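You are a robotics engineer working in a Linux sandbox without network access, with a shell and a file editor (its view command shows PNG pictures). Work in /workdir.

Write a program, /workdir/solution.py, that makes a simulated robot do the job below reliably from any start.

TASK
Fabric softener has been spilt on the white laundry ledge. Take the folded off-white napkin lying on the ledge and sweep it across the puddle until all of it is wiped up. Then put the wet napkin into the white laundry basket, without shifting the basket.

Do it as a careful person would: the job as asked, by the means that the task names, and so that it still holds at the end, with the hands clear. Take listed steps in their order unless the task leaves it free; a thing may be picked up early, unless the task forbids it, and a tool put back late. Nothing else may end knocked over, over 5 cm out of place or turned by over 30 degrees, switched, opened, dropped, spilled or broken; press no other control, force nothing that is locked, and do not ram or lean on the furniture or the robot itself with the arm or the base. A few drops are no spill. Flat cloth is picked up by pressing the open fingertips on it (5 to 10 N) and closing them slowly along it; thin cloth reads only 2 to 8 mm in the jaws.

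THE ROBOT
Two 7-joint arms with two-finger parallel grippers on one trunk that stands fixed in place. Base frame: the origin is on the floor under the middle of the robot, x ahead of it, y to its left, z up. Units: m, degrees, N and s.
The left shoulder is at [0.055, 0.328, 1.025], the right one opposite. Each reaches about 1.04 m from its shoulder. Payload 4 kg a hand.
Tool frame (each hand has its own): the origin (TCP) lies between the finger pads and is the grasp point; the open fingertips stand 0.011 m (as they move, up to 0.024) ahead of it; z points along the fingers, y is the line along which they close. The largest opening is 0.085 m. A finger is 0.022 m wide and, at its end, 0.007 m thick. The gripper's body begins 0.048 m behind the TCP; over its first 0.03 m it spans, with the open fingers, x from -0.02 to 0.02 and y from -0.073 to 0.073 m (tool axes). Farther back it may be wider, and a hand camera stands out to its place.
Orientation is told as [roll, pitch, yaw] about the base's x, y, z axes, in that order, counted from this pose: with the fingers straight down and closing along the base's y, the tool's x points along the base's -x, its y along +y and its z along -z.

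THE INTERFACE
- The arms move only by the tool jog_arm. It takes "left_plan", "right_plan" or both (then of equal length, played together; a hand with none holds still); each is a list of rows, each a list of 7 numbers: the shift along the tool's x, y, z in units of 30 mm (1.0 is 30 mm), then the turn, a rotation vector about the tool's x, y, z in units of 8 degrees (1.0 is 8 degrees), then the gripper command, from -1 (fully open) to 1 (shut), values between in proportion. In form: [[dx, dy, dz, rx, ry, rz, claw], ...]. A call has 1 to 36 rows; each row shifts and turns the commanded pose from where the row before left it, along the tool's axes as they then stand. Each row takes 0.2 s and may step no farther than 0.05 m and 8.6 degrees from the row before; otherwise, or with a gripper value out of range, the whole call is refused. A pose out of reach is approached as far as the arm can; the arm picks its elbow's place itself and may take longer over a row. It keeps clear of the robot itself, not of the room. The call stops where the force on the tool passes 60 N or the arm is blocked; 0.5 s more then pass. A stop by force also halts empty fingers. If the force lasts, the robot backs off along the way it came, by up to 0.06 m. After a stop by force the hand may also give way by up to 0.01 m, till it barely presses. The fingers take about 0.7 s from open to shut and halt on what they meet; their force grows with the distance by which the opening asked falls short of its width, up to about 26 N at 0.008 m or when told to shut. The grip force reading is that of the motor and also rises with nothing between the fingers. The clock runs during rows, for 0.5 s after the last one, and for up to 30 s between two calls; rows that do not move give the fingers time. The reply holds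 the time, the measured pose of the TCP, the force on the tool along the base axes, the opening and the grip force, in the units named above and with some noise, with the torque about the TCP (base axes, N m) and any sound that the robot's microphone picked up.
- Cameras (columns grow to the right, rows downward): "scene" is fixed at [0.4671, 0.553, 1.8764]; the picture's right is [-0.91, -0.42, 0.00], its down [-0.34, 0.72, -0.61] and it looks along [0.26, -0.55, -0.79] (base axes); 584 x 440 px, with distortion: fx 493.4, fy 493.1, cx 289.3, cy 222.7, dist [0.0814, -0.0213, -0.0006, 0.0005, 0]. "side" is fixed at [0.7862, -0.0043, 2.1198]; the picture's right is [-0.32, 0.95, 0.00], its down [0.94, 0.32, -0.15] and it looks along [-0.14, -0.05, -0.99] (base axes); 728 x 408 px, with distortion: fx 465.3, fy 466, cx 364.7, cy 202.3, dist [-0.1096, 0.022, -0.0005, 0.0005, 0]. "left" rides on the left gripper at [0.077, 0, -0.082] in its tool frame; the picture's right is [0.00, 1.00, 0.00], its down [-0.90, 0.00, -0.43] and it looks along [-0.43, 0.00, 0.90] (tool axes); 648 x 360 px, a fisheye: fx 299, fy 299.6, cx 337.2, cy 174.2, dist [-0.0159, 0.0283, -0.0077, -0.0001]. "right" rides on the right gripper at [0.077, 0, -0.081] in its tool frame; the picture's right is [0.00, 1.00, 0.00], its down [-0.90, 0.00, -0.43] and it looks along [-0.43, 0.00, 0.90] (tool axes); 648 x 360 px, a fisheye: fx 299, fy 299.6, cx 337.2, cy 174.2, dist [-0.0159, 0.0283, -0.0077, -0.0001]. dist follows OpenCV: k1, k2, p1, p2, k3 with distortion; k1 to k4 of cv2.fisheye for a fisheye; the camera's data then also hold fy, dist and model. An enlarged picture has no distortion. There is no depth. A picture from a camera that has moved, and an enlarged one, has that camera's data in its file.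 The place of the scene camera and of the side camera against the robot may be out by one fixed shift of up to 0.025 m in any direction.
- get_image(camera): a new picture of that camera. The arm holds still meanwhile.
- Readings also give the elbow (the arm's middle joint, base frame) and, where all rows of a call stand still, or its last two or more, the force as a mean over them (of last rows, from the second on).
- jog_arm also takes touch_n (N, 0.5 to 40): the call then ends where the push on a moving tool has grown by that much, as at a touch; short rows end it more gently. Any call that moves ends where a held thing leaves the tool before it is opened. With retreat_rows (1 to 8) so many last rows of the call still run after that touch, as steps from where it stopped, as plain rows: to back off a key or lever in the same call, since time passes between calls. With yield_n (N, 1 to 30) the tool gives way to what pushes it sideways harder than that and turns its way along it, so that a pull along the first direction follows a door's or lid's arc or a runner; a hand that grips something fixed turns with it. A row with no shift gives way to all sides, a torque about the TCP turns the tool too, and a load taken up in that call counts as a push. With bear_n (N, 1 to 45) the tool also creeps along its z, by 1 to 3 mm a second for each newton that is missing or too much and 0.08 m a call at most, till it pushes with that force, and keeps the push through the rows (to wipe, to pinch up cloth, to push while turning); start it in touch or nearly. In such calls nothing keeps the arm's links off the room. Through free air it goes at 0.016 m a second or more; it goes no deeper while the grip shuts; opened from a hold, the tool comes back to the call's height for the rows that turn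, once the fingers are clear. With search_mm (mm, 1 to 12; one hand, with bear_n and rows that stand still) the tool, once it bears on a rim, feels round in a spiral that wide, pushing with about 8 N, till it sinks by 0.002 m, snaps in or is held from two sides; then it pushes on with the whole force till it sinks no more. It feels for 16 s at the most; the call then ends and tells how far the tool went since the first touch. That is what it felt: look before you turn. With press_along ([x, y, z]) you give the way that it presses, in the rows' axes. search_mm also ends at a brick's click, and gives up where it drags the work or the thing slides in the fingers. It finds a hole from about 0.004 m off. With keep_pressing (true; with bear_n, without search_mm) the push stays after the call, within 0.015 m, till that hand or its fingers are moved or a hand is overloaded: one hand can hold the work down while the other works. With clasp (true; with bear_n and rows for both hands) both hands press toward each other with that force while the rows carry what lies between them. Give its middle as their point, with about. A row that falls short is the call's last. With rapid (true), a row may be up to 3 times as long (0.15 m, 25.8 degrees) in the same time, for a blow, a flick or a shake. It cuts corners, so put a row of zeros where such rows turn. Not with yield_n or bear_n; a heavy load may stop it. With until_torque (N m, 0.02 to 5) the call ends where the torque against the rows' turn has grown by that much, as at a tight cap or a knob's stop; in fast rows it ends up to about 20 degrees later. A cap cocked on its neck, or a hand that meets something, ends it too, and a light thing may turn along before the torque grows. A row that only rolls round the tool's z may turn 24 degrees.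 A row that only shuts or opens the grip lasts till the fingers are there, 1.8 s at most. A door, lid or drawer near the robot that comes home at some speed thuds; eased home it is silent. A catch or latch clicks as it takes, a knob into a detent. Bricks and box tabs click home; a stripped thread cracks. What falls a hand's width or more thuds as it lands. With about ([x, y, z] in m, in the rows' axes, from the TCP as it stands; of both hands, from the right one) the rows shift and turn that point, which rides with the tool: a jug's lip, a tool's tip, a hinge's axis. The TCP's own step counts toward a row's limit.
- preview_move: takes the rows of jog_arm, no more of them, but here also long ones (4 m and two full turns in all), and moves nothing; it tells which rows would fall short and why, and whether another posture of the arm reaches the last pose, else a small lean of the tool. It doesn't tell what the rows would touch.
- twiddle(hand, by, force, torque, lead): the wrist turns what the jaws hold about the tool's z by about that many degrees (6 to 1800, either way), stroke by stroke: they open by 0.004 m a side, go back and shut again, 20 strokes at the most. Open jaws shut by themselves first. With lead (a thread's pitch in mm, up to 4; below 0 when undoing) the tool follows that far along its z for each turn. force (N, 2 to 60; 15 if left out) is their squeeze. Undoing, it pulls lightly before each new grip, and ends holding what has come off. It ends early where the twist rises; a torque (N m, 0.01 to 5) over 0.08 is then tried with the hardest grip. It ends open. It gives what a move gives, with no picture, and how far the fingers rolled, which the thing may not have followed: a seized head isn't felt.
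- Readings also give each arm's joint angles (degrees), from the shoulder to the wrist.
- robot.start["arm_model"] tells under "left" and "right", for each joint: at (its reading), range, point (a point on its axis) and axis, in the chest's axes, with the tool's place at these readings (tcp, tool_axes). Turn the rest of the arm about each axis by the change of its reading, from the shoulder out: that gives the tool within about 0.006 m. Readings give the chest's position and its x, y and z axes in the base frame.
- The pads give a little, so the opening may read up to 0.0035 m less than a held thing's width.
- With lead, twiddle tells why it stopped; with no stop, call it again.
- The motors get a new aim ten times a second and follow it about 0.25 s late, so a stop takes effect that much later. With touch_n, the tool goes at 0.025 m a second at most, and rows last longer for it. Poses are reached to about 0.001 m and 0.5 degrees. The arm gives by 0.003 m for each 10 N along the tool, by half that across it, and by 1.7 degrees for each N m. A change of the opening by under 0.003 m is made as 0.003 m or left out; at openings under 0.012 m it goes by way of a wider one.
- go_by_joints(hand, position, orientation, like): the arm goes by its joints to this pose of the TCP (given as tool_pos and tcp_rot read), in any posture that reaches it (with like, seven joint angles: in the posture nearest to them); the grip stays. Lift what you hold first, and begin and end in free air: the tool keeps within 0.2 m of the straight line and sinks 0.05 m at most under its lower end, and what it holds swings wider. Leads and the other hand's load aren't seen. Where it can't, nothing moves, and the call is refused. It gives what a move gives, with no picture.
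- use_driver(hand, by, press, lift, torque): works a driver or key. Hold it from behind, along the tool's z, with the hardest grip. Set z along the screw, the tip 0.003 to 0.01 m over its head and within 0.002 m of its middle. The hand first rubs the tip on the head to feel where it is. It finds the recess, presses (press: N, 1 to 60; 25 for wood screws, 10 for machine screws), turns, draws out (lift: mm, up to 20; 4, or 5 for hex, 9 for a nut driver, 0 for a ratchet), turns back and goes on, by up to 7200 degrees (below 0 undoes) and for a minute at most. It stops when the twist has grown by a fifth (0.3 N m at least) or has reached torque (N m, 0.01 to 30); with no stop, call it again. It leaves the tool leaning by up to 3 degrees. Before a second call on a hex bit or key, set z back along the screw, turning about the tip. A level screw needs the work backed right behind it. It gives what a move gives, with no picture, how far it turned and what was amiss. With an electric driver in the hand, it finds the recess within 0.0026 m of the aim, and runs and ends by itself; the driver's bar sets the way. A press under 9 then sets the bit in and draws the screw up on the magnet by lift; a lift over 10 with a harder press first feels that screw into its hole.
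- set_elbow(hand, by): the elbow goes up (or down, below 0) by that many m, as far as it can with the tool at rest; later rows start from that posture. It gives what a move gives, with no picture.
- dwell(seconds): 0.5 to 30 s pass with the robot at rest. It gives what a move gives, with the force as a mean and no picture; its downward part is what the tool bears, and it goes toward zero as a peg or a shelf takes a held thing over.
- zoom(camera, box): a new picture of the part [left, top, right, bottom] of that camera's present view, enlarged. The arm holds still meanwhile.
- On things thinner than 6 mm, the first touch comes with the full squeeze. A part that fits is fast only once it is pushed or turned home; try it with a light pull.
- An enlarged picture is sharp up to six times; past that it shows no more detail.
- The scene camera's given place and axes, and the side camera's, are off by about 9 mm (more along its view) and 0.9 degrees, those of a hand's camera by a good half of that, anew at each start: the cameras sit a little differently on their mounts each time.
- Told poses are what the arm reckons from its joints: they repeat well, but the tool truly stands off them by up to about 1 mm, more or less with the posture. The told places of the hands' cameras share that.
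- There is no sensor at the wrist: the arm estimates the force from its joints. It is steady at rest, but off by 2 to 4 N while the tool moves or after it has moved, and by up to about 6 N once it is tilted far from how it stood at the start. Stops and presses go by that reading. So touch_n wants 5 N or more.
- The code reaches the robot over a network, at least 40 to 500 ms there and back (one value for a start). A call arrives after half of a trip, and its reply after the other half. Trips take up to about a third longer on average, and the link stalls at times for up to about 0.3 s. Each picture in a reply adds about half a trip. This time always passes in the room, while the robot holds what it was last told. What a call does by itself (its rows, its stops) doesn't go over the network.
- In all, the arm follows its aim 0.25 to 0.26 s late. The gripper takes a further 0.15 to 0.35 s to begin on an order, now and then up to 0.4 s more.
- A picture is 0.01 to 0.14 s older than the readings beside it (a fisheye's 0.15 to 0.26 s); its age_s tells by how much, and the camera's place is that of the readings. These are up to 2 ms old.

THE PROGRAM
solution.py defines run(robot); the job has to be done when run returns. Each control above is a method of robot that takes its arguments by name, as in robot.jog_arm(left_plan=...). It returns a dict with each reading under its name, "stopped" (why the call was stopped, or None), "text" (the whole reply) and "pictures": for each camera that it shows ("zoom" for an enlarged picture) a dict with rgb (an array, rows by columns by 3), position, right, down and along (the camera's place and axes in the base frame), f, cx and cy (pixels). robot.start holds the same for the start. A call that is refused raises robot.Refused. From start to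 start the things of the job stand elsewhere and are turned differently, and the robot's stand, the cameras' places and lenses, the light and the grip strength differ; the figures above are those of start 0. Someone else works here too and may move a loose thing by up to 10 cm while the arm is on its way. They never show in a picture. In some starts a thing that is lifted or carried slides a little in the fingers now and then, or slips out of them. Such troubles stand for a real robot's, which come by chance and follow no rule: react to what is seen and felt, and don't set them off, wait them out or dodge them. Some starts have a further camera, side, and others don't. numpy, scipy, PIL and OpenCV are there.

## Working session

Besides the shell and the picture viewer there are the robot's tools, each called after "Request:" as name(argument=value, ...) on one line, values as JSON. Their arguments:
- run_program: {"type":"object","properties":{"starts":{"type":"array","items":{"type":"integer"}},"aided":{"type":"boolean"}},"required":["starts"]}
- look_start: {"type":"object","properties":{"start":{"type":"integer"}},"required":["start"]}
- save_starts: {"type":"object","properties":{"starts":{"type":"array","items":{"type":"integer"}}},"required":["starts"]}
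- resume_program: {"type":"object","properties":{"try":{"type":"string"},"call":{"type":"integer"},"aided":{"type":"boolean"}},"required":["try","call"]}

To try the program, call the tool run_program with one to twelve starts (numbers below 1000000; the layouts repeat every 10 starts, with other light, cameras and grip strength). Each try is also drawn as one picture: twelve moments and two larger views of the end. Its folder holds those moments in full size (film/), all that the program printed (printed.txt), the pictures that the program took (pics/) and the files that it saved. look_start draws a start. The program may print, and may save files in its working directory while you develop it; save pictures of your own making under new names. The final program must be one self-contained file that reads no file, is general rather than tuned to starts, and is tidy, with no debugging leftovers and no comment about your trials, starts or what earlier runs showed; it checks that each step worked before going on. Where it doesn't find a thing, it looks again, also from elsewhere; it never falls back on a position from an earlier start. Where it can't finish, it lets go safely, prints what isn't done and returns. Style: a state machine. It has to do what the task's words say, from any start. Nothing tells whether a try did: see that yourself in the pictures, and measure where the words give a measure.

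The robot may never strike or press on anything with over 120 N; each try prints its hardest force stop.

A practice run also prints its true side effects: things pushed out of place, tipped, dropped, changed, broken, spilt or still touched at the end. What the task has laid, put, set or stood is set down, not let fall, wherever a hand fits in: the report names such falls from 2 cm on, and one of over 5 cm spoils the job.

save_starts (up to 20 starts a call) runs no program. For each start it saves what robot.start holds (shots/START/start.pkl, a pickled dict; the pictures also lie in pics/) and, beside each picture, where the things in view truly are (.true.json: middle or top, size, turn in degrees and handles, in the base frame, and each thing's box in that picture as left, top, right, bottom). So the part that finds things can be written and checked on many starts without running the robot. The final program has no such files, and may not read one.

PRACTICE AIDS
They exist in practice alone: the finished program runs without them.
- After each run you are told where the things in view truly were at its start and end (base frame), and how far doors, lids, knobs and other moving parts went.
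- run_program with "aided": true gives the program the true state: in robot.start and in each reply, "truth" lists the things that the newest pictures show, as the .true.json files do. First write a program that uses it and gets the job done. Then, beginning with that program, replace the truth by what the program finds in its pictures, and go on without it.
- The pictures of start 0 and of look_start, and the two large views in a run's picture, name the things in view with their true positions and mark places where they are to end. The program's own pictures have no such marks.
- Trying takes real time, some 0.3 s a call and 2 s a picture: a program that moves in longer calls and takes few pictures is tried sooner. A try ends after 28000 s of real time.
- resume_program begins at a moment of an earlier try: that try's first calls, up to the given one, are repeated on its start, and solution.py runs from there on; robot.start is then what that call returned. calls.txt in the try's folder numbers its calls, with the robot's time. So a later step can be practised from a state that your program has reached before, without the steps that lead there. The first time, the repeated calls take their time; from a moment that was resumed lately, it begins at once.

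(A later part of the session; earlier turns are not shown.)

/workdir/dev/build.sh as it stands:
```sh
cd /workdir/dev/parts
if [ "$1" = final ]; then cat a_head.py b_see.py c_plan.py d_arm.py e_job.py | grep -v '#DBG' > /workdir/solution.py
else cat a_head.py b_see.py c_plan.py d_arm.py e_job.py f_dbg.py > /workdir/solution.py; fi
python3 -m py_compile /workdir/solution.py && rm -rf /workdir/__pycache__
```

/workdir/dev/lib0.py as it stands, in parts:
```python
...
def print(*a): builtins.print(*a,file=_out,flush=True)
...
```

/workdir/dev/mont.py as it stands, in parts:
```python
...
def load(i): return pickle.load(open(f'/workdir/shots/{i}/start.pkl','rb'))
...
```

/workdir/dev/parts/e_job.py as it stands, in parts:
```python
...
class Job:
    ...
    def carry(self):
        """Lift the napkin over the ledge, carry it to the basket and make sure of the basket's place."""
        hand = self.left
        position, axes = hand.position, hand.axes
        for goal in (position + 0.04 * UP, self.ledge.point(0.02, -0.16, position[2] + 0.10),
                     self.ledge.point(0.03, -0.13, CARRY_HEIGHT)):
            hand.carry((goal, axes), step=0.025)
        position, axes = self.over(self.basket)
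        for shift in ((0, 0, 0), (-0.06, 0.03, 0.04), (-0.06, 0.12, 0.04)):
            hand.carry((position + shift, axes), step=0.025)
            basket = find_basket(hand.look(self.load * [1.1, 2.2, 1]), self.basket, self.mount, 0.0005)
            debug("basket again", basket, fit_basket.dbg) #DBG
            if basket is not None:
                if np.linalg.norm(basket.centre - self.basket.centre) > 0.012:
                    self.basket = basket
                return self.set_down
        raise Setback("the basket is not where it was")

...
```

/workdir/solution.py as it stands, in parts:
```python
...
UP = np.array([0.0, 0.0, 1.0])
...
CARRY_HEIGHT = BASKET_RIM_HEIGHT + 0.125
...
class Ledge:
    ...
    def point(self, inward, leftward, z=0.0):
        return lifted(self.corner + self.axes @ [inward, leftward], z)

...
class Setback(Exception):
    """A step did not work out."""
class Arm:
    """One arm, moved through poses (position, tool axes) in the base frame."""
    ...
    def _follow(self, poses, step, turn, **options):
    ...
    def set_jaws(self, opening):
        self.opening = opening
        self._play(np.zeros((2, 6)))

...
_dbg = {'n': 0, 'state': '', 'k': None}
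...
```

Request:
run_program(starts=[47,57,51,55], aided=true)

```text
start 47: the program ran to its end; ended at 229 s after 86 calls; force stops 0; side effects: none; picture: runs/016_start47/film.png
truly, at the start (base frame, m): folded napkin middle [0.794, -0.194, 0.907], turned -179.0 degrees; white laundry basket top [0.835, 0.285, 0.937], turned -90.0 degrees; washer water level button middle [0.489, 0.376, 0.888], slid to -0.0 (shut 0.0, open 0.003); washer program button middle [0.489, 0.431, 0.888], slid to -0.0 (shut 0.0, open 0.003); washer start button middle [0.489, 0.19, 0.888], slid to -0.0 (shut 0.0, open 0.003); washer power button middle [0.489, 0.135, 0.888], slid to -0.0 (shut 0.0, open 0.003)
truly, at the end (base frame, m): folded napkin middle [0.847, 0.276, 0.944], turned 176.0 degrees; white laundry basket top [0.835, 0.285, 0.937], turned -90.0 degrees; dryer timer dial middle [0.728, -0.371, 1.486], turned to 0.0 degrees (shut 0.0, open 240.0); washer water level button middle [0.489, 0.376, 0.888], slid to -0.0 (shut 0.0, open 0.003); washer program button middle [0.489, 0.431, 0.888], slid to -0.0 (shut 0.0, open 0.003); dryer heat dial middle [0.728, -0.448, 1.486], turned to 0.0 degrees (shut -50.0, open 50.0); washer start button middle [0.489, 0.19, 0.888], slid to -0.0 (shut 0.0, open 0.003)
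truly, parts that move: washer water level button slides from 0 (shut) to 3 (open) mm: -0 at the start, -0 to -0 on the way, -0 at the end; washer program button slides from 0 (shut) to 3 (open) mm: -0 at the start, -0 to -0 on the way, -0 at the end; washer start button slides from 0 (shut) to 3 (open) mm: -0 at the start, -0 to -0 on the way, -0 at the end; washer power button slides from 0 (shut) to 3 (open) mm: -0 at the start, -0 to -0 on the way, -0 at the end; dryer timer dial turns from 0 (shut) to 240 (open) degrees: 0 at the start, 0 to 0 on the way, 0 at the end; dryer heat dial turns from -50 (shut) to 50 (open) degrees: 0 at the start, 0 to 0 on the way, 0 at the end; washing machine lid turns from 0 (shut) to 100 (open) degrees: -0 at the start, -0 to -0 on the way, -0 at the end; cold washing machine tap turns from 0 (shut) to 180 (open) degrees: 180 at the start, 180 to 180 on the way, 180 at the end
Setback in the step 'set_down': the napkin left the left hand
Done: the puddle is wiped up and the napkin lies in the basket.

start 57: the program ran to its end; ended at 248 s after 93 calls; force stops 0; side effects: none; picture: runs/016_start57/film.png
truly, at the start (base frame, m): folded napkin middle [0.794, -0.194, 0.907], turned -179.0 degrees; white laundry basket top [0.835, 0.285, 0.937], turned -90.0 degrees; washer water level button middle [0.489, 0.376, 0.888], slid to -0.0 (shut 0.0, open 0.003); washer program button middle [0.489, 0.431, 0.888], slid to -0.0 (shut 0.0, open 0.003); washer start button middle [0.489, 0.19, 0.888], slid to -0.0 (shut 0.0, open 0.003); washer power button middle [0.489, 0.135, 0.888], slid to -0.0 (shut 0.0, open 0.003)
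truly, at the end (base frame, m): folded napkin middle [0.808, 0.297, 0.944], turned 178.0 degrees; white laundry basket top [0.835, 0.285, 0.937], turned -90.0 degrees; dryer heat dial middle [0.728, -0.448, 1.486], turned to 0.0 degrees (shut -50.0, open 50.0); paisley shopping bag middle [0.88, -0.739, 1.095], turned -90.0 degrees; right switch on the ledge power point middle [0.7, -0.883, 1.099], turned to -10.0 degrees (shut -10.0, open 10.0); dryer timer dial middle [0.728, -0.371, 1.486], turned to 0.0 degrees (shut 0.0, open 240.0); washer water level button middle [0.489, 0.376, 0.888], slid to -0.0 (shut 0.0, open 0.003); washer program button middle [0.489, 0.431, 0.888], slid to -0.0 (shut 0.0, open 0.003); washer start button middle [0.489, 0.19, 0.888], slid to -0.0 (shut 0.0, open 0.003)
truly, parts that move: washer water level button slides from 0 (shut) to 3 (open) mm: -0 at the start, -0 to -0 on the way, -0 at the end; washer program button slides from 0 (shut) to 3 (open) mm: -0 at the start, -0 to -0 on the way, -0 at the end; washer start button slides from 0 (shut) to 3 (open) mm: -0 at the start, -0 to -0 on the way, -0 at the end; washer power button slides from 0 (shut) to 3 (open) mm: -0 at the start, -0 to -0 on the way, -0 at the end; dryer timer dial turns from 0 (shut) to 240 (open) degrees: 0 at the start, 0 to 0 on the way, 0 at the end; dryer heat dial turns from -50 (shut) to 50 (open) degrees: 0 at the start, 0 to 0 on the way, 0 at the end; washing machine lid turns from 0 (shut) to 100 (open) degrees: -0 at the start, -0 to -0 on the way, -0 at the end; right switch on the ledge power point turns from -10 (shut) to 10 (open) degrees: -10 at the start, -10 to -10 on the way, -10 at the end
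Setback in the step 'wipe': the right hand fell short (stopped in row 9 (right hand): the held thing left the tool; the commanded pose is now the measured one)
Done: the puddle is wiped up and the napkin lies in the basket.

start 51: the program ran to its end; ended at 205 s after 76 calls; force stops 0; side effects: none; picture: runs/016_start51/film.png
truly, at the start (base frame, m): folded napkin middle [0.741, -0.206, 0.907], turned -5.0 degrees; white laundry basket top [0.835, 0.235, 0.937], turned -90.0 degrees; washer water level button middle [0.489, 0.326, 0.888], slid to -0.0 (shut 0.0, open 0.003); washer program button middle [0.489, 0.381, 0.888], slid to -0.0 (shut 0.0, open 0.003); washer start button middle [0.489, 0.14, 0.888], slid to -0.0 (shut 0.0, open 0.003); washer power button middle [0.489, 0.085, 0.888], slid to -0.0 (shut 0.0, open 0.003)
truly, at the end (base frame, m): folded napkin middle [0.807, 0.245, 0.944], turned -2.0 degrees; white laundry basket top [0.835, 0.235, 0.937], turned -90.0 degrees; folded jute bag middle [0.814, -0.821, 1.114], turned -90.0 degrees; dryer heat dial middle [0.728, -0.498, 1.486], turned to 0.0 degrees (shut -50.0, open 50.0); paisley shopping bag middle [0.88, -0.789, 1.095], turned -90.0 degrees; folded jute bag middle [0.874, -0.821, 1.121], turned -90.0 degrees; dryer timer dial middle [0.728, -0.421, 1.486], turned to 0.0 degrees (shut 0.0, open 240.0); washer water level button middle [0.489, 0.326, 0.888], slid to -0.0 (shut 0.0, open 0.003); washer program button middle [0.489, 0.381, 0.888], slid to -0.0 (shut 0.0, open 0.003); folded jute bag middle [0.934, -0.821, 1.109], turned -90.0 degrees
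truly, parts that move: washer water level button slides from 0 (shut) to 3 (open) mm: -0 at the start, -0 to -0 on the way, -0 at the end; washer program button slides from 0 (shut) to 3 (open) mm: -0 at the start, -0 to -0 on the way, -0 at the end; washer start button slides from 0 (shut) to 3 (open) mm: -0 at the start, -0 to -0 on the way, -0 at the end; washer power button slides from 0 (shut) to 3 (open) mm: -0 at the start, -0 to -0 on the way, -0 at the end; dryer timer dial turns from 0 (shut) to 240 (open) degrees: 0 at the start, 0 to 0 on the way, 0 at the end; dryer heat dial turns from -50 (shut) to 50 (open) degrees: 0 at the start, 0 to 0 on the way, 0 at the end; washing machine lid turns from 0 (shut) to 100 (open) degrees: -0 at the start, -0 to -0 on the way, -0 at the end; hot washing machine tap turns from 0 (shut) to 180 (open) degrees: 180 at the start, 180 to 180 on the way, 180 at the end
Done: the puddle is wiped up and the napkin lies in the basket.

start 55: the program ran to its end; ended at 207 s after 85 calls; force stops 0; side effects: none; picture: runs/016_start55/film.png
truly, at the start (base frame, m): folded napkin middle [0.848, -0.259, 0.907], turned -94.0 degrees; white laundry basket top [0.885, 0.135, 0.937], turned -90.0 degrees; washer program button middle [0.539, 0.281, 0.888], slid to -0.0 (shut 0.0, open 0.003); washer water level button middle [0.539, 0.226, 0.888], slid to -0.0 (shut 0.0, open 0.003); washer start button middle [0.539, 0.04, 0.888], slid to -0.0 (shut 0.0, open 0.003); washer power button middle [0.539, -0.015, 0.888], slid to -0.0 (shut 0.0, open 0.003)
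truly, at the end (base frame, m): folded napkin middle [0.862, 0.168, 0.944], turned -92.0 degrees; white laundry basket top [0.885, 0.135, 0.937], turned -90.0 degrees; folded jute bag middle [0.864, -0.921, 1.114], turned -90.0 degrees; dryer heat dial middle [0.778, -0.598, 1.486], turned to 0.0 degrees (shut -50.0, open 50.0); paisley shopping bag middle [0.93, -0.889, 1.095], turned -90.0 degrees; dryer timer dial middle [0.778, -0.521, 1.486], turned to 0.0 degrees (shut 0.0, open 240.0); folded jute bag middle [0.924, -0.921, 1.121], turned -90.0 degrees; washer program button middle [0.539, 0.281, 0.888], slid to -0.0 (shut 0.0, open 0.003); folded jute bag middle [0.984, -0.921, 1.109], turned -90.0 degrees; washer water level button middle [0.539, 0.226, 0.888], slid to -0.0 (shut 0.0, open 0.003)
truly, parts that move: washer program button slides from 0 (shut) to 3 (open) mm: -0 at the start, -0 to -0 on the way, -0 at the end; washer water level button slides from 0 (shut) to 3 (open) mm: -0 at the start, -0 to -0 on the way, -0 at the end; washer start button slides from 0 (shut) to 3 (open) mm: -0 at the start, -0 to -0 on the way, -0 at the end; washer power button slides from 0 (shut) to 3 (open) mm: -0 at the start, -0 to -0 on the way, -0 at the end; dryer timer dial turns from 0 (shut) to 240 (open) degrees: 0 at the start, 0 to 0 on the way, 0 at the end; washing machine lid turns from 0 (shut) to 100 (open) degrees: -0 at the start, -0 to -0 on the way, -0 at the end; cold washing machine tap turns from 0 (shut) to 180 (open) degrees: 180 at the start, 180 to 180 on the way, 180 at the end; dryer heat dial turns from -50 (shut) to 50 (open) degrees: 0 at the start, 0 to 0 on the way, 0 at the end
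Done: the puddle is wiped up and the napkin lies in the basket.
```

```bash
cd /workdir; python3 dev/stat.py 016; sed -n '/== carry/,$p' runs/016_start47/log.txt | cut -c1-220; echo; sed -n '/== wipe/,/== slide/p' runs/016_start57/log.txt | cut -c1-200
```

```text
016_start47 P s sl s T SW s W s sl s B F C D !R P V .
    L3767/1787 L3758/2143 e+1 L0/678 L0/243 e+1 (68 72) room 0.035 SLIP:set_down@[0.781 0.292 1.257] in:(1.000 1.000 0.807 0.172)
    grip t103 t104 s104 s104 c69 c68 c68 c69 s68 Emin r [ 0.03 -0.56  1.19] l max y 0.39
016_start51 P s sl s T SW s W s sl s B F C D V .
    L3938/2047 L3926/2123 e+1 L0/590 L0/256 e+1 (73 74) room 0.035 T-0.006 in:(1.000 1.000 0.869 0.170)
    grip t100 t101 s100 s100 c62 c62 c62 c62 s62 s62 s62 Emin r [ 0.03 -0.62  1.19] l max y 0.37
016_start55 P s sl s T SW s W s sl s B F C D V .
    L3801/1708 None:slide L3775/1759 e+2 L207/483 L0/0 e+0 (72 79) room 0.027 T-0.003 in:(1.000 1.000 0.785 0.167)
    grip t96 t94 s94 s94 c66 c66 c66 c66 c67 s66 s66 s66 Emin r [ 0.03 -0.75  1.05] l max y 0.33
016_start57 P s sl s T SW s W !R P s W s sl s B F C D V .
    L3978/1951 L4112/2087 e+0 L0/591 SLIP:wipe@[ 0.75  -0.493  0.928] L0/359 L0/199 e+0 (67 73) room 0.035 T-0.005 in:(1.001 0.997 0.811 0.167)
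    grip t102 t101 s102 s101 c65 c65 c64 c67 s68 s68 s67 Emin r [ 0.03 -0.57  1.19] l max y 0.49
== carry
  l 198.9 [ 0.625 -0.194  0.947] [-90   0  73] F [ 4 -2  1] w 0.0103 q [ 64  61   9  92 132  65 -76] E [0.23 0.   1.23] 
       TRUE [0.689, -0.22, 0.946] -17.000 1
  l 200.7 [ 0.675 -0.17   1.008] [-90   0  73] F [ 4 -2  1] w 0.0103 q [ 59  55  11  92 137  58 -75] E [0.24 0.04 1.27] 
       TRUE [0.738, -0.196, 1.007] -17.000 1
  l 203.9 [ 0.683 -0.14   1.295] [-90   0  73] F [ 4 -2  1] w 0.0103 q [ 61  29  18  80 115  30 -38] E [0.17 0.15 1.39] 
       TRUE [0.746, -0.167, 1.295] -17.000 0
  l 208.2 [0.681 0.234 1.321] [-57   0  75] F [2 0 1] w 0.0103 q [-23  11 -35  72   1  42  96] E [0.13 0.37 1.44] 
       TRUE [0.735, 0.212, 1.284] -15.000 33
    pic 18
    basket again (0.833,0.284,0.4) (68 72)
== set_down
    room 0.035 [-9.947 60.623 -0.01   0.   ]
  l 211.0 [0.773 0.294 1.295] [-62   0  80] F [3 0 0] w 0.0103 q [-21  21 -31  68   6  32  95] E [0.19 0.39 1.42] 
       TRUE [0.831, 0.276, 1.263] -10.000 28
  l 212.5 [0.781 0.292 1.257] [-56   0  80] F [2 1 0] w 0.0 q [-17  24 -28  65   9  38  93] E [0.22 0.39 1.41] STOP ft hand): the held thing left the tool; the commanded p heard: thud
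       TRUE [0.847, 0.276, 0.943] -4.000 0
== recover
  l 214.3 [0.781 0.292 1.257] [-56   0  80] F [2 1 0] w 0.0299 q [-17  24 -28  65   9  38  93] E [0.22 0.39 1.41] 
       TRUE [0.847, 0.276, 0.944] -4.000 0
  l 217.9 [0.45 0.33 1.3 ] [   0   40 -180] F [3 2 2] w 0.0299 q [-20 -15 -12  85  -8  70   7] E [-0.04  0.3   1.43] 
  r 220.3 [ 0.45  -0.329  1.179] [  0  20 180] F [1 2 1] w 0.0851 q [ 0 -4  0 90  0 74  0] E [ 0.03 -0.34  1.44] 
== prepare
  r 221.9 [ 0.45 -0.33  1.18] [  0  20 180] F [1 2 0] w 0.0851 q [-11  -4 -10  89  -1  75   1] E [ 0.03 -0.33  1.44] 
  l 223.7 [0.45 0.33 1.3 ] [   0   40 -180] F [3 1 2] w 0.0299 q [ -4 -14  -2  85  -2  70   2] E [-0.04  0.33  1.43] 
== verify
  l 226.1 [0.682 0.283 1.25 ] [   0   43 -180] F [2 0 2] w 0.0849 q [  1  14  -7  68   8  55 -10] E [0.16 0.33 1.43] 
    pic 19
    in basket (0.837,0.278,-4.5) (1.000 1.000 0.807 0.172)
  l 229.0 [0.449 0.331 1.301] [   0   40 -180] F [3 1 1] w 0.0849 q [ -4 -15  -2  85  -2  69   2] E [-0.05  0.33  1.43] 
== finish

== wipe
  r 68.5 [ 0.695 -0.163  1.021] [  0  30 172] F [-2  0  0] w 0.0853 q [ 21  31  -1  76  21  48 -41] E [ 0.27 -0.26  1.38] 
    pic 6
    napkin (0.708,-0.159,-16.5) (0.925 0.997 0.569 0.171)
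  r 70.1 [ 0.714 -0.164  0.94 ] [  0  30 172] F [-1 -1 -1] w 0.0853 q [ 22  38   2  80  22  37 -44] E [ 0.3  -0.24  1.36] 
  r 71.8 [ 0.713 -0.163  0.928] [  0  30 172] F [-3 -2  1] w 0.0853 q [ 22  38   2  82  23  35 -45] E [ 0.3  -0.24  1.35] STOP ght hand): the force on the tool changed by as much as 
    pic 7
    napkin (0.720,-0.157,-16.0) (0.642 1.000 0.506 0.167)
  r 79.8 [ 0.792 -0.471  0.926] [   0   30 -172] F [-1 -2  9] w 0.086 q [-29  50 -28  64  14  41  16] E [ 0.34 -0.49  1.3 ] 
       TRUE [0.782, -0.458, 0.906] -5.000 0
  r 87.5 [ 0.791 -0.26   0.926] [  -1   30 -172] F [1 0 8] w 0.086 q [ -4  45 -16  71  15  35  -6] E [ 0.36 -0.35  1.32] 
       TRUE [0.78, -0.251, 0.906] -3.000 0
  r 95.3 [ 0.749 -0.332  0.927] [   0   30 -172] F [0 0 7] w 0.0857 q [-13  40 -18  81  12  30   2] E [ 0.32 -0.4   1.35] 
       TRUE [0.739, -0.323, 0.906] -4.000 0
  r 103.1 [ 0.75  -0.405  0.926] [  -1   30 -172] F [-1 -1  8] w 0.0864 q [-23  42 -22  79   9  32  12] E [ 0.32 -0.44  1.34] 
       TRUE [0.738, -0.391, 0.906] -5.000 0
  r 105.5 [ 0.75  -0.493  0.928] [   0   30 -172] F [-1 -2  2] w 0.0853 q [-32  46 -25  73   7  37  22] E [ 0.31 -0.49  1.32] STOP ght hand): the held thing left the tool; the commanded 
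       TRUE [0.739, -0.482, 0.906] -5.000 0
== recover
  l 106.2 [0.451 0.33  1.3  ] [  0  40 180] F [ 1  3 -1] w 0.0853 q [ -2 -14  -1  85  -1  70   1] E [-0.04  0.33  1.43] 
  r 109.5 [ 0.45  -0.33   1.179] [   0   20 -180] F [-1 -1  1] w 0.0853 q [-30  -4 -27  89  -3  75   3] E [ 0.03 -0.32  1.44] 
       TRUE [0.739, -0.482, 0.907] -5.000 0
== prepare
  r 111.1 [ 0.45 -0.33  1.18] [   0   20 -180] F [ 0 -1  0] w 0.0853 q [-19  -4 -17  89  -2  75   2] E [ 0.03 -0.33  1.45] 
  l 112.0 [0.45 0.33 1.3 ] [  0  40 180] F [1 1 0] w 0.0853 q [ -2 -14  -1  85  -1  70   1] E [-0.05  0.33  1.43] 
== survey
  r 113.8 [ 0.605 -0.254  1.15 ] [  0  31 180] F [-1 -1 -1] w 0.0853 q [ -3  12 -18  82  12  56 -18] E [ 0.15 -0.34  1.44] 
    pic 8
    napkin (0.745,-0.493,-5.0) (1.000 1.000 0.625 0.176)
    liquid 0 film 359 noise 0.220
    zone seen 0.688
== wipe
  r 117.2 [ 0.725 -0.494  1.02 ] [  0  30 178] F [-1  0 -1] w 0.0853 q [-26  34 -15  72   3  44  11] E [ 0.27 -0.44  1.37] 
    pic 9
    napkin (0.735,-0.482,-5.0) (0.915 0.999 0.559 0.170)
  r 118.7 [ 0.745 -0.493  0.941] [  0  30 178] F [-2  0 -1] w 0.0853 q [-24  41 -14  76   4  34  11] E [ 0.31 -0.45  1.34] 
  r 120.5 [ 0.745 -0.493  0.928] [  0  30 178] F [-2  0  1] w 0.0853 q [-24  42 -14  77   4  33  11] E [ 0.31 -0.45  1.34] STOP ght hand): the force on the tool changed by as much as 
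       TRUE [0.739, -0.482, 0.906] -5.000 0
    pic 10
    napkin (0.750,-0.478,-3.5) (0.642 0.999 0.498 0.166)
  r 128.5 [ 0.75  -0.25   0.926] [  0  30 178] F [-1 -1  9] w 0.086 q [  9  40   1  80   8  30 -16] E [ 0.33 -0.29  1.35] 
       TRUE [0.744, -0.241, 0.906] -4.000 0
  r 136.3 [ 0.791 -0.345  0.926] [   0   30 -178] F [-2 -3  8] w 0.0857 q [-6 44 -7 71  6 34  0] E [ 0.35 -0.36  1.33] 
       TRUE [0.783, -0.336, 0.906] -3.000 0
  r 144.1 [ 0.792 -0.384  0.926] [   0   30 -178] F [-1  3  7] w 0.086 q [-11  45 -10  70   4  35   6] E [ 0.35 -0.39  1.32] 
       TRUE [0.783, -0.371, 0.906] -3.000 0
  r 151.8 [ 0.749 -0.204  0.926] [   0   30 -178] F [-2 -3  8] w 0.0857 q [ 14  40   3  79   6  31 -15] E [ 0.32 -0.27  1.35] 
       TRUE [0.741, -0.198, 0.906] -3.000 0
  r 159.6 [ 0.77  -0.511  0.926] [   0   30 -178] F [-4  0  9] w 0.0857 q [-26  46 -15  69   0  38  20] E [ 0.33 -0.47  1.32] 
       TRUE [0.761, -0.495, 0.906] -5.000 0
  r 167.4 [ 0.792 -0.202  0.926] [   0   30 -178] F [ 0 -1  9] w 0.086 q [ 13  45   2  68   6  36 -13] E [ 0.35 -0.27  1.32] 
       TRUE [0.782, -0.192, 0.906] -4.000 0
  r 175.2 [ 0.75  -0.44   0.926] [   0   30 -178] F [-3 -1  8] w 0.086 q [-18  41 -11  79   0  31  14] E [ 0.32 -0.42  1.34] 
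       TRUE [0.741, -0.423, 0.906] -7.000 0
  r 180.5 [ 0.749 -0.157  0.926] [   0   30 -178] F [-3 -2  8] w 0.0857 q [ 21  42   7  76   6  33 -19] E [ 0.32 -0.24  1.34] 
       TRUE [0.74, -0.149, 0.906] -5.000 0
  r 182.4 [ 0.749 -0.157  0.979] [   0   30 -178] F [-2 -2 -1] w 0.0853 q [ 20  39   6  71   5  42 -18] E [ 0.31 -0.24  1.35] 
       TRUE [0.74, -0.149, 0.907] -5.000 0
== survey
  r 184.6 [ 0.605 -0.256  1.149] [  0  31 180] F [-1  0 -1] w 0.0853 q [ 15  11   6  84   4  55 -11] E [ 0.14 -0.32  1.44] 
    pic 11
    napkin (0.744,-0.151,-5.0) (1.000 1.000 0.839 0.174)
    liquid 0 film 199 noise 0.201
    zone seen 0.945
    miss [0.057 0.073] [ 0.653 -0.016] 0.545
== slide
```

View /workdir/runs/016_start47/film.png

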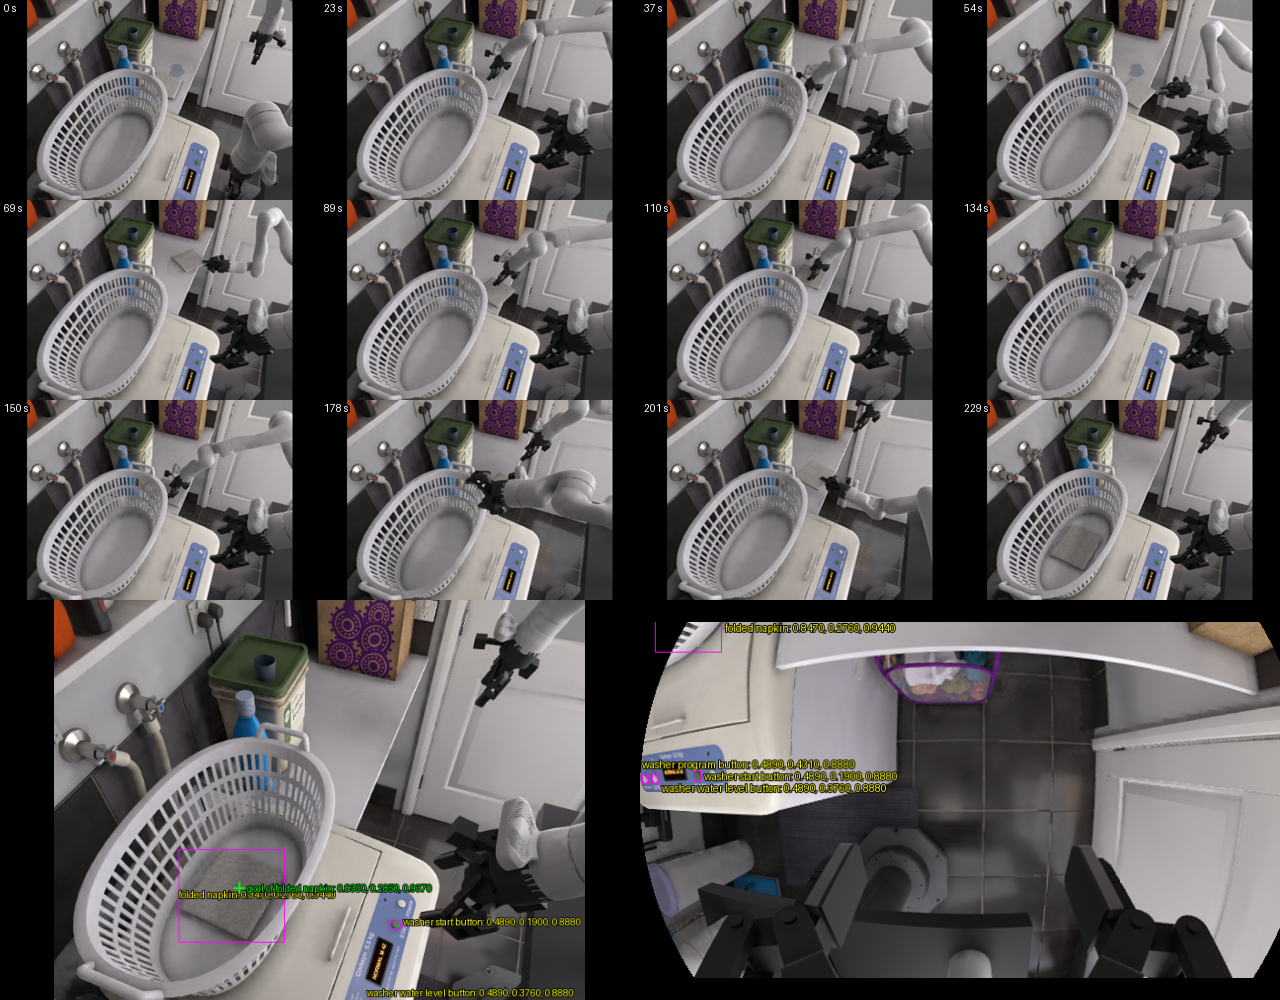

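```bash
cd /workdir/dev/parts; python3 - <<'E'
def sub(f,a,b):
    s=open(f).read(); assert s.count(a)==1,(f,a,s.count(a)); open(f,'w').write(s.replace(a,b))
J='e_job.py'
sub(J,'''        """Lift the napkin over the ledge, carry it to the basket and make sure of the basket's place."""
        hand = self.left
        position, axes = hand.position, hand.axes
        for goal in (position + 0.04 * UP, self.ledge.point(0.02, -0.16, position[2] + 0.10),
                     self.ledge.point(0.03, -0.13, CARRY_HEIGHT)):
            hand.carry((goal, axes), step=0.025)
        position, axes = self.over(self.basket)
        for shift in ((0, 0, 0), (-0.06, 0.03, 0.04), (-0.06, 0.12, 0.04)):
            hand.carry((position + shift, axes), step=0.025)
''','''        """Lift the napkin over the ledge, carry it level to the basket and make sure of the basket's place."""
        hand = self.left
        start, flat = hand.position, hand.axes
        over, tilted = self.over(self.basket)
        for goal in (start + 0.04 * UP, self.ledge.point(0.02, -0.16, start[2] + 0.10),
                     self.ledge.point(0.03, -0.13, CARRY_HEIGHT), over):
            hand.carry((goal, flat), step=0.025)
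        for shift in ((0, 0, 0), (-0.06, 0.03, 0.04), (-0.06, 0.12, 0.04)):
            hand.carry((over + shift, tilted), step=0.025)
''')
sub(J,'''"""Lift the napkin over the ledge, carry it level to the basket and make sure of the basket's place."""''','''"""Lift the napkin over the ledge, carry it level to the basket and check the basket's place."""''')
E
cat > /workdir/dev/inject.py <<'E'


# fault injection (practice only)
_run0, _carry0, _find0 = run, Arm.carry, find_basket
_f = {'kind': None, 'n': 0}
def run(robot):
    b = [t for t in robot.start['truth'] if 'basket' in t['name']][0]
    c = b.get('centre') or b.get('top')
    key = (round((c[0] - 0.835) / 0.05), round((c[1] - 0.185) / 0.05))
    _f['kind'] = {(0, 0): 'low', (0, 1): 'nobasket', (0, -1): 'sweep', (1, 0): 'high', (1, 1): 'take'}.get(key)
    print('fault', _f['kind'])
    _run0(robot)
def _drop(self):
    _f['kind'] = None
    self.set_jaws(0.085); self.set_jaws(0.085)
    self._follow([(self.position - 0.08 * self.axes[:, 2], self.axes)], 0.02, 7)
    self.set_jaws(0.0)
    raise Setback('injected drop')
def _carry(self, *poses, **k):
    if _f['kind'] == 'sweep' and _dbg['state'] == 'sweep':
        (a, A), (b, B) = poses
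        _carry0(self, (a, A), ((a + b) / 2, A), **k); _f['kind'] = None
        self.set_jaws(0.03); self._follow([(self.position + [0, -0.09, 0], self.axes)], 0.02, 7)
        self.set_jaws(0.0); raise Setback('injected slip')
    _carry0(self, *poses, **k)
    if _f['kind'] == 'take' and _dbg['state'] == 'take': _drop(self)
    if _dbg['state'] == 'carry':
        _f['n'] += 1
        if (_f['kind'], _f['n']) in (('low', 2), ('high', 3)): _drop(self)
Arm.carry = _carry
def find_basket(*a):
    if _f['kind'] == 'nobasket' and _dbg['state'] == 'carry':
        _f['m'] = _f.get('m', 0) + 1
        if _f['m'] == 3: _f['kind'] = None
        return None
    return _find0(*a)
E
cd /workdir; sh dev/build.sh; cat dev/inject.py >> solution.py; python3 - <<'E'
import pickle,json,glob
print(json.load(open(glob.glob('/workdir/shots/0/pics/*scene*.true.json')[0]))[:1] if False else [ (t['name'],list(t)) for t in json.load(open(glob.glob('/workdir/shots/0/pics/*scene*.true.json')[0])) if 'basket' in t['name']])
E
```

```text
Traceback (most recent call last):
  File "<stdin>", line 2, in <module>
TypeError: string indices must be integers, not 'str'
```

```bash
cd /workdir; python3 - <<'E'
import pickle,json,glob
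p=pickle.load(open('runs/016_start51/v01.pkl','rb'))
print([t for t in p['truth']][:2])
p=pickle.load(open(sorted(glob.glob('runs/016_start51/v*.pkl'))[-1],'rb'))
print([t for t in p['truth'] if 'basket' in t['name']])
E
```

```text
[{'name': 'folded napkin', 'centre': [0.741, -0.206, 0.907], 'size': [0.164, 0.164, 0.014], 'yaw': -5.0, 'tilt': 0, 'foot_top_z': [0.9, 0.914]}, {'name': 'white laundry basket', 'top': [0.835, 0.235, 0.937], 'size': [0.32, 0.18], 'yaw': -90.0}]
[{'name': 'white laundry basket', 'top': [0.835, 0.235, 0.937], 'size': [0.32, 0.18], 'yaw': -90.0}, {'name': 'laundry basket', 'centre': [0.835, 0.235, 1.065], 'size': [0.606, 0.348, 0.281], 'yaw': -90.0, 'tilt': 0, 'foot_top_z': [0.925, 1.206], 'handles': [[0.835, 0.526, 1.194], [0.835, -0.056, 1.194]]}]
```

Request:
run_program(starts=[50,61,52,59,58], aided=true)

```text
start 50: the program ran to its end; ended at 275 s after 122 calls; force stops 0; side effects: none; picture: runs/017_start50/film.png
truly, at the start (base frame, m): folded napkin middle [0.726, -0.221, 0.907], turned -101.0 degrees; white laundry basket top [0.835, 0.185, 0.937], turned -90.0 degrees; washer program button middle [0.489, 0.331, 0.888], slid to -0.0 (shut 0.0, open 0.003); washer water level button middle [0.489, 0.276, 0.888], slid to -0.0 (shut 0.0, open 0.003); washer start button middle [0.489, 0.09, 0.888], slid to -0.0 (shut 0.0, open 0.003); washer power button middle [0.489, 0.035, 0.888], slid to -0.0 (shut 0.0, open 0.003)
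truly, at the end (base frame, m): folded napkin middle [0.807, 0.194, 0.944], turned -92.0 degrees; white laundry basket top [0.835, 0.185, 0.937], turned -90.0 degrees; folded jute bag middle [0.814, -0.871, 1.114], turned -90.0 degrees; dryer heat dial middle [0.728, -0.548, 1.486], turned to 0.0 degrees (shut -50.0, open 50.0); paisley shopping bag middle [0.88, -0.839, 1.095], turned -90.0 degrees; folded jute bag middle [0.874, -0.871, 1.121], turned -90.0 degrees; right switch on the ledge power point middle [0.7, -0.983, 1.099], turned to -10.0 degrees (shut -10.0, open 10.0); dryer timer dial middle [0.728, -0.471, 1.486], turned to 0.0 degrees (shut 0.0, open 240.0); washer program button middle [0.489, 0.331, 0.888], slid to -0.0 (shut 0.0, open 0.003); washer water level button middle [0.489, 0.276, 0.888], slid to -0.0 (shut 0.0, open 0.003); folded jute bag middle [0.934, -0.871, 1.109], turned -90.0 degrees
truly, parts that move: washer program button slides from 0 (shut) to 3 (open) mm: -0 at the start, -0 to -0 on the way, -0 at the end; washer water level button slides from 0 (shut) to 3 (open) mm: -0 at the start, -0 to -0 on the way, -0 at the end; washer start button slides from 0 (shut) to 3 (open) mm: -0 at the start, -0 to -0 on the way, -0 at the end; washer power button slides from 0 (shut) to 3 (open) mm: -0 at the start, -0 to -0 on the way, -0 at the end; dryer timer dial turns from 0 (shut) to 240 (open) degrees: 0 at the start, 0 to 0 on the way, 0 at the end; dryer heat dial turns from -50 (shut) to 50 (open) degrees: 0 at the start, 0 to 0 on the way, 0 at the end; washing machine lid turns from 0 (shut) to 100 (open) degrees: -0 at the start, -0 to -0 on the way, -0 at the end; right switch on the ledge power point turns from -10 (shut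) to 10 (open) degrees: -10 at the start, -10 to -10 on the way, -10 at the end
fault low
Setback in the step 'carry': injected drop
Done: the puddle is wiped up and the napkin lies in the basket.

start 61: the program ran to its end; ended at 333 s after 131 calls; force stops 0; side effects: none; picture: runs/017_start61/film.png
truly, at the start (base frame, m): folded napkin middle [0.741, -0.206, 0.907], turned -5.0 degrees; white laundry basket top [0.835, 0.235, 0.937], turned -90.0 degrees; washer water level button middle [0.489, 0.326, 0.888], slid to -0.0 (shut 0.0, open 0.003); washer program button middle [0.489, 0.381, 0.888], slid to -0.0 (shut 0.0, open 0.003); washer start button middle [0.489, 0.14, 0.888], slid to -0.0 (shut 0.0, open 0.003); washer power button middle [0.489, 0.085, 0.888], slid to -0.0 (shut 0.0, open 0.003)
truly, at the end (base frame, m): folded napkin middle [0.811, 0.233, 0.944], turned -1.0 degrees; white laundry basket top [0.835, 0.235, 0.937], turned -90.0 degrees; folded jute bag middle [0.814, -0.821, 1.114], turned -90.0 degrees; dryer heat dial middle [0.728, -0.498, 1.486], turned to 0.0 degrees (shut -50.0, open 50.0); paisley shopping bag middle [0.88, -0.789, 1.095], turned -90.0 degrees; dryer timer dial middle [0.728, -0.421, 1.486], turned to 0.0 degrees (shut 0.0, open 240.0); right switch on the ledge power point middle [0.7, -0.933, 1.099], turned to -10.0 degrees (shut -10.0, open 10.0); washer water level button middle [0.489, 0.326, 0.888], slid to -0.0 (shut 0.0, open 0.003)
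truly, parts that move: washer water level button slides from 0 (shut) to 3 (open) mm: -0 at the start, -0 to -0 on the way, -0 at the end; washer program button slides from 0 (shut) to 3 (open) mm: -0 at the start, -0 to -0 on the way, -0 at the end; washer start button slides from 0 (shut) to 3 (open) mm: -0 at the start, -0 to -0 on the way, -0 at the end; washer power button slides from 0 (shut) to 3 (open) mm: -0 at the start, -0 to -0 on the way, -0 at the end; dryer timer dial turns from 0 (shut) to 240 (open) degrees: 0 at the start, 0 to 0 on the way, 0 at the end; dryer heat dial turns from -50 (shut) to 50 (open) degrees: 0 at the start, 0 to 0 on the way, 0 at the end; washing machine lid turns from 0 (shut) to 100 (open) degrees: -0 at the start, -0 to -0 on the way, -0 at the end; hot washing machine tap turns from 0 (shut) to 180 (open) degrees: 180 at the start, 180 to 180 on the way, 180 at the end
fault nobasket
Setback in the step 'carry': the basket is not where it was
Done: the puddle is wiped up and the napkin lies in the basket.

start 52: the program ran to its end; ended at 275 s after 115 calls; force stops 0; side effects: none; picture: runs/017_start52/film.png
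truly, at the start (base frame, m): folded napkin middle [0.783, -0.319, 0.907], turned 83.0 degrees; white laundry basket top [0.835, 0.135, 0.937], turned -90.0 degrees; washer program button middle [0.489, 0.281, 0.888], slid to -0.0 (shut 0.0, open 0.003); washer water level button middle [0.489, 0.226, 0.888], slid to -0.0 (shut 0.0, open 0.003); washer start button middle [0.489, 0.04, 0.888], slid to -0.0 (shut 0.0, open 0.003); washer power button middle [0.489, -0.015, 0.888], slid to -0.0 (shut 0.0, open 0.003)
truly, at the end (base frame, m): folded napkin middle [0.808, 0.14, 0.944], turned 89.0 degrees; white laundry basket top [0.835, 0.135, 0.937], turned -90.0 degrees; dryer heat dial middle [0.728, -0.598, 1.486], turned to 0.0 degrees (shut -50.0, open 50.0); paisley shopping bag middle [0.88, -0.889, 1.095], turned -90.0 degrees; right switch on the ledge power point middle [0.7, -1.033, 1.099], turned to -10.0 degrees (shut -10.0, open 10.0); dryer timer dial middle [0.728, -0.521, 1.486], turned to 0.0 degrees (shut 0.0, open 240.0); washer program button middle [0.489, 0.281, 0.888], slid to -0.0 (shut 0.0, open 0.003); washer water level button middle [0.489, 0.226, 0.888], slid to -0.0 (shut 0.0, open 0.003)
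truly, parts that move: washer program button slides from 0 (shut) to 3 (open) mm: -0 at the start, -0 to -0 on the way, -0 at the end; washer water level button slides from 0 (shut) to 3 (open) mm: -0 at the start, -0 to -0 on the way, -0 at the end; washer start button slides from 0 (shut) to 3 (open) mm: -0 at the start, -0 to -0 on the way, -0 at the end; washer power button slides from 0 (shut) to 3 (open) mm: -0 at the start, -0 to -0 on the way, -0 at the end; dryer timer dial turns from 0 (shut) to 240 (open) degrees: 0 at the start, 0 to 0 on the way, 0 at the end; dryer heat dial turns from -50 (shut) to 50 (open) degrees: 0 at the start, 0 to 0 on the way, 0 at the end; washing machine lid turns from 0 (shut) to 100 (open) degrees: -0 at the start, -0 to -0 on the way, -0 at the end; hot washing machine tap turns from 0 (shut) to 180 (open) degrees: 180 at the start, 180 to 180 on the way, 180 at the end
fault sweep
Setback in the step 'sweep': injected slip
Done: the puddle is wiped up and the napkin lies in the basket.

start 59: the program ran to its end; ended at 280 s after 128 calls; force stops 0; side effects: none; picture: runs/017_start59/film.png
truly, at the start (base frame, m): folded napkin middle [0.787, -0.237, 0.907], turned -28.0 degrees; white laundry basket top [0.885, 0.185, 0.937], turned -90.0 degrees; washer program button middle [0.539, 0.331, 0.888], slid to -0.0 (shut 0.0, open 0.003); washer water level button middle [0.539, 0.276, 0.888], slid to -0.0 (shut 0.0, open 0.003); washer start button middle [0.539, 0.09, 0.888], slid to -0.0 (shut 0.0, open 0.003); washer power button middle [0.539, 0.035, 0.888], slid to -0.0 (shut 0.0, open 0.003)
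truly, at the end (base frame, m): folded napkin middle [0.864, 0.211, 0.944], turned 179.0 degrees; white laundry basket top [0.885, 0.185, 0.937], turned -90.0 degrees; dryer heat dial middle [0.778, -0.548, 1.486], turned to 0.0 degrees (shut -50.0, open 50.0); paisley shopping bag middle [0.93, -0.839, 1.095], turned -90.0 degrees; right switch on the ledge power point middle [0.75, -0.983, 1.099], turned to -10.0 degrees (shut -10.0, open 10.0); dryer timer dial middle [0.778, -0.471, 1.486], turned to 0.0 degrees (shut 0.0, open 240.0); washer program button middle [0.539, 0.331, 0.888], slid to -0.0 (shut 0.0, open 0.003); washer water level button middle [0.539, 0.276, 0.888], slid to -0.0 (shut 0.0, open 0.003)
truly, parts that move: washer program button slides from 0 (shut) to 3 (open) mm: -0 at the start, -0 to -0 on the way, -0 at the end; washer water level button slides from 0 (shut) to 3 (open) mm: -0 at the start, -0 to -0 on the way, -0 at the end; washer start button slides from 0 (shut) to 3 (open) mm: -0 at the start, -0 to -0 on the way, -0 at the end; washer power button slides from 0 (shut) to 3 (open) mm: -0 at the start, -0 to -0 on the way, -0 at the end; dryer timer dial turns from 0 (shut) to 240 (open) degrees: 0 at the start, 0 to 0 on the way, 0 at the end; dryer heat dial turns from -50 (shut) to 50 (open) degrees: 0 at the start, 0 to 0 on the way, 0 at the end; washing machine lid turns from 0 (shut) to 100 (open) degrees: -0 at the start, -0 to -0 on the way, -0 at the end; hot washing machine tap turns from 0 (shut) to 180 (open) degrees: 180 at the start, 180 to 180 on the way, 180 at the end
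fault high
Setback in the step 'carry': injected drop
Done: the puddle is wiped up and the napkin lies in the basket.

start 58: the program ran to its end; ended at 285 s after 115 calls; force stops 0; side effects: none; picture: runs/017_start58/film.png
truly, at the start (base frame, m): folded napkin middle [0.784, -0.204, 0.907], turned 164.0 degrees; white laundry basket top [0.885, 0.235, 0.937], turned -90.0 degrees; washer water level button middle [0.539, 0.326, 0.888], slid to -0.0 (shut 0.0, open 0.003); washer program button middle [0.539, 0.381, 0.888], slid to -0.0 (shut 0.0, open 0.003); washer start button middle [0.539, 0.14, 0.888], slid to -0.0 (shut 0.0, open 0.003); washer power button middle [0.539, 0.085, 0.888], slid to -0.0 (shut 0.0, open 0.003)
truly, at the end (base frame, m): folded napkin middle [0.872, 0.228, 0.944], turned -179.0 degrees; white laundry basket top [0.885, 0.235, 0.937], turned -90.0 degrees; folded jute bag middle [0.864, -0.821, 1.114], turned -90.0 degrees; dryer heat dial middle [0.778, -0.498, 1.486], turned to 0.0 degrees (shut -50.0, open 50.0); paisley shopping bag middle [0.93, -0.789, 1.095], turned -90.0 degrees; folded jute bag middle [0.924, -0.821, 1.121], turned -90.0 degrees; dryer timer dial middle [0.778, -0.421, 1.486], turned to 0.0 degrees (shut 0.0, open 240.0); right switch on the ledge power point middle [0.75, -0.933, 1.099], turned to -10.0 degrees (shut -10.0, open 10.0)
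truly, parts that move: washer water level button slides from 0 (shut) to 3 (open) mm: -0 at the start, -0 to -0 on the way, -0 at the end; washer program button slides from 0 (shut) to 3 (open) mm: -0 at the start, -0 to -0 on the way, -0 at the end; washer start button slides from 0 (shut) to 3 (open) mm: -0 at the start, -0 to -0 on the way, -0 at the end; washer power button slides from 0 (shut) to 3 (open) mm: -0 at the start, -0 to -0 on the way, -0 at the end; dryer timer dial turns from 0 (shut) to 240 (open) degrees: 0 at the start, 0 to 0 on the way, 0 at the end; dryer heat dial turns from -50 (shut) to 50 (open) degrees: 0 at the start, 0 to 0 on the way, 0 at the end; washing machine lid turns from 0 (shut) to 100 (open) degrees: -0 at the start, -0 to -0 on the way, -0 at the end; right switch on the ledge power point turns from -10 (shut) to 10 (open) degrees: -10 at the start, -10 to -10 on the way, -10 at the end
fault take
Setback in the step 'take': injected drop
Done: the puddle is wiped up and the napkin lies in the basket.
```

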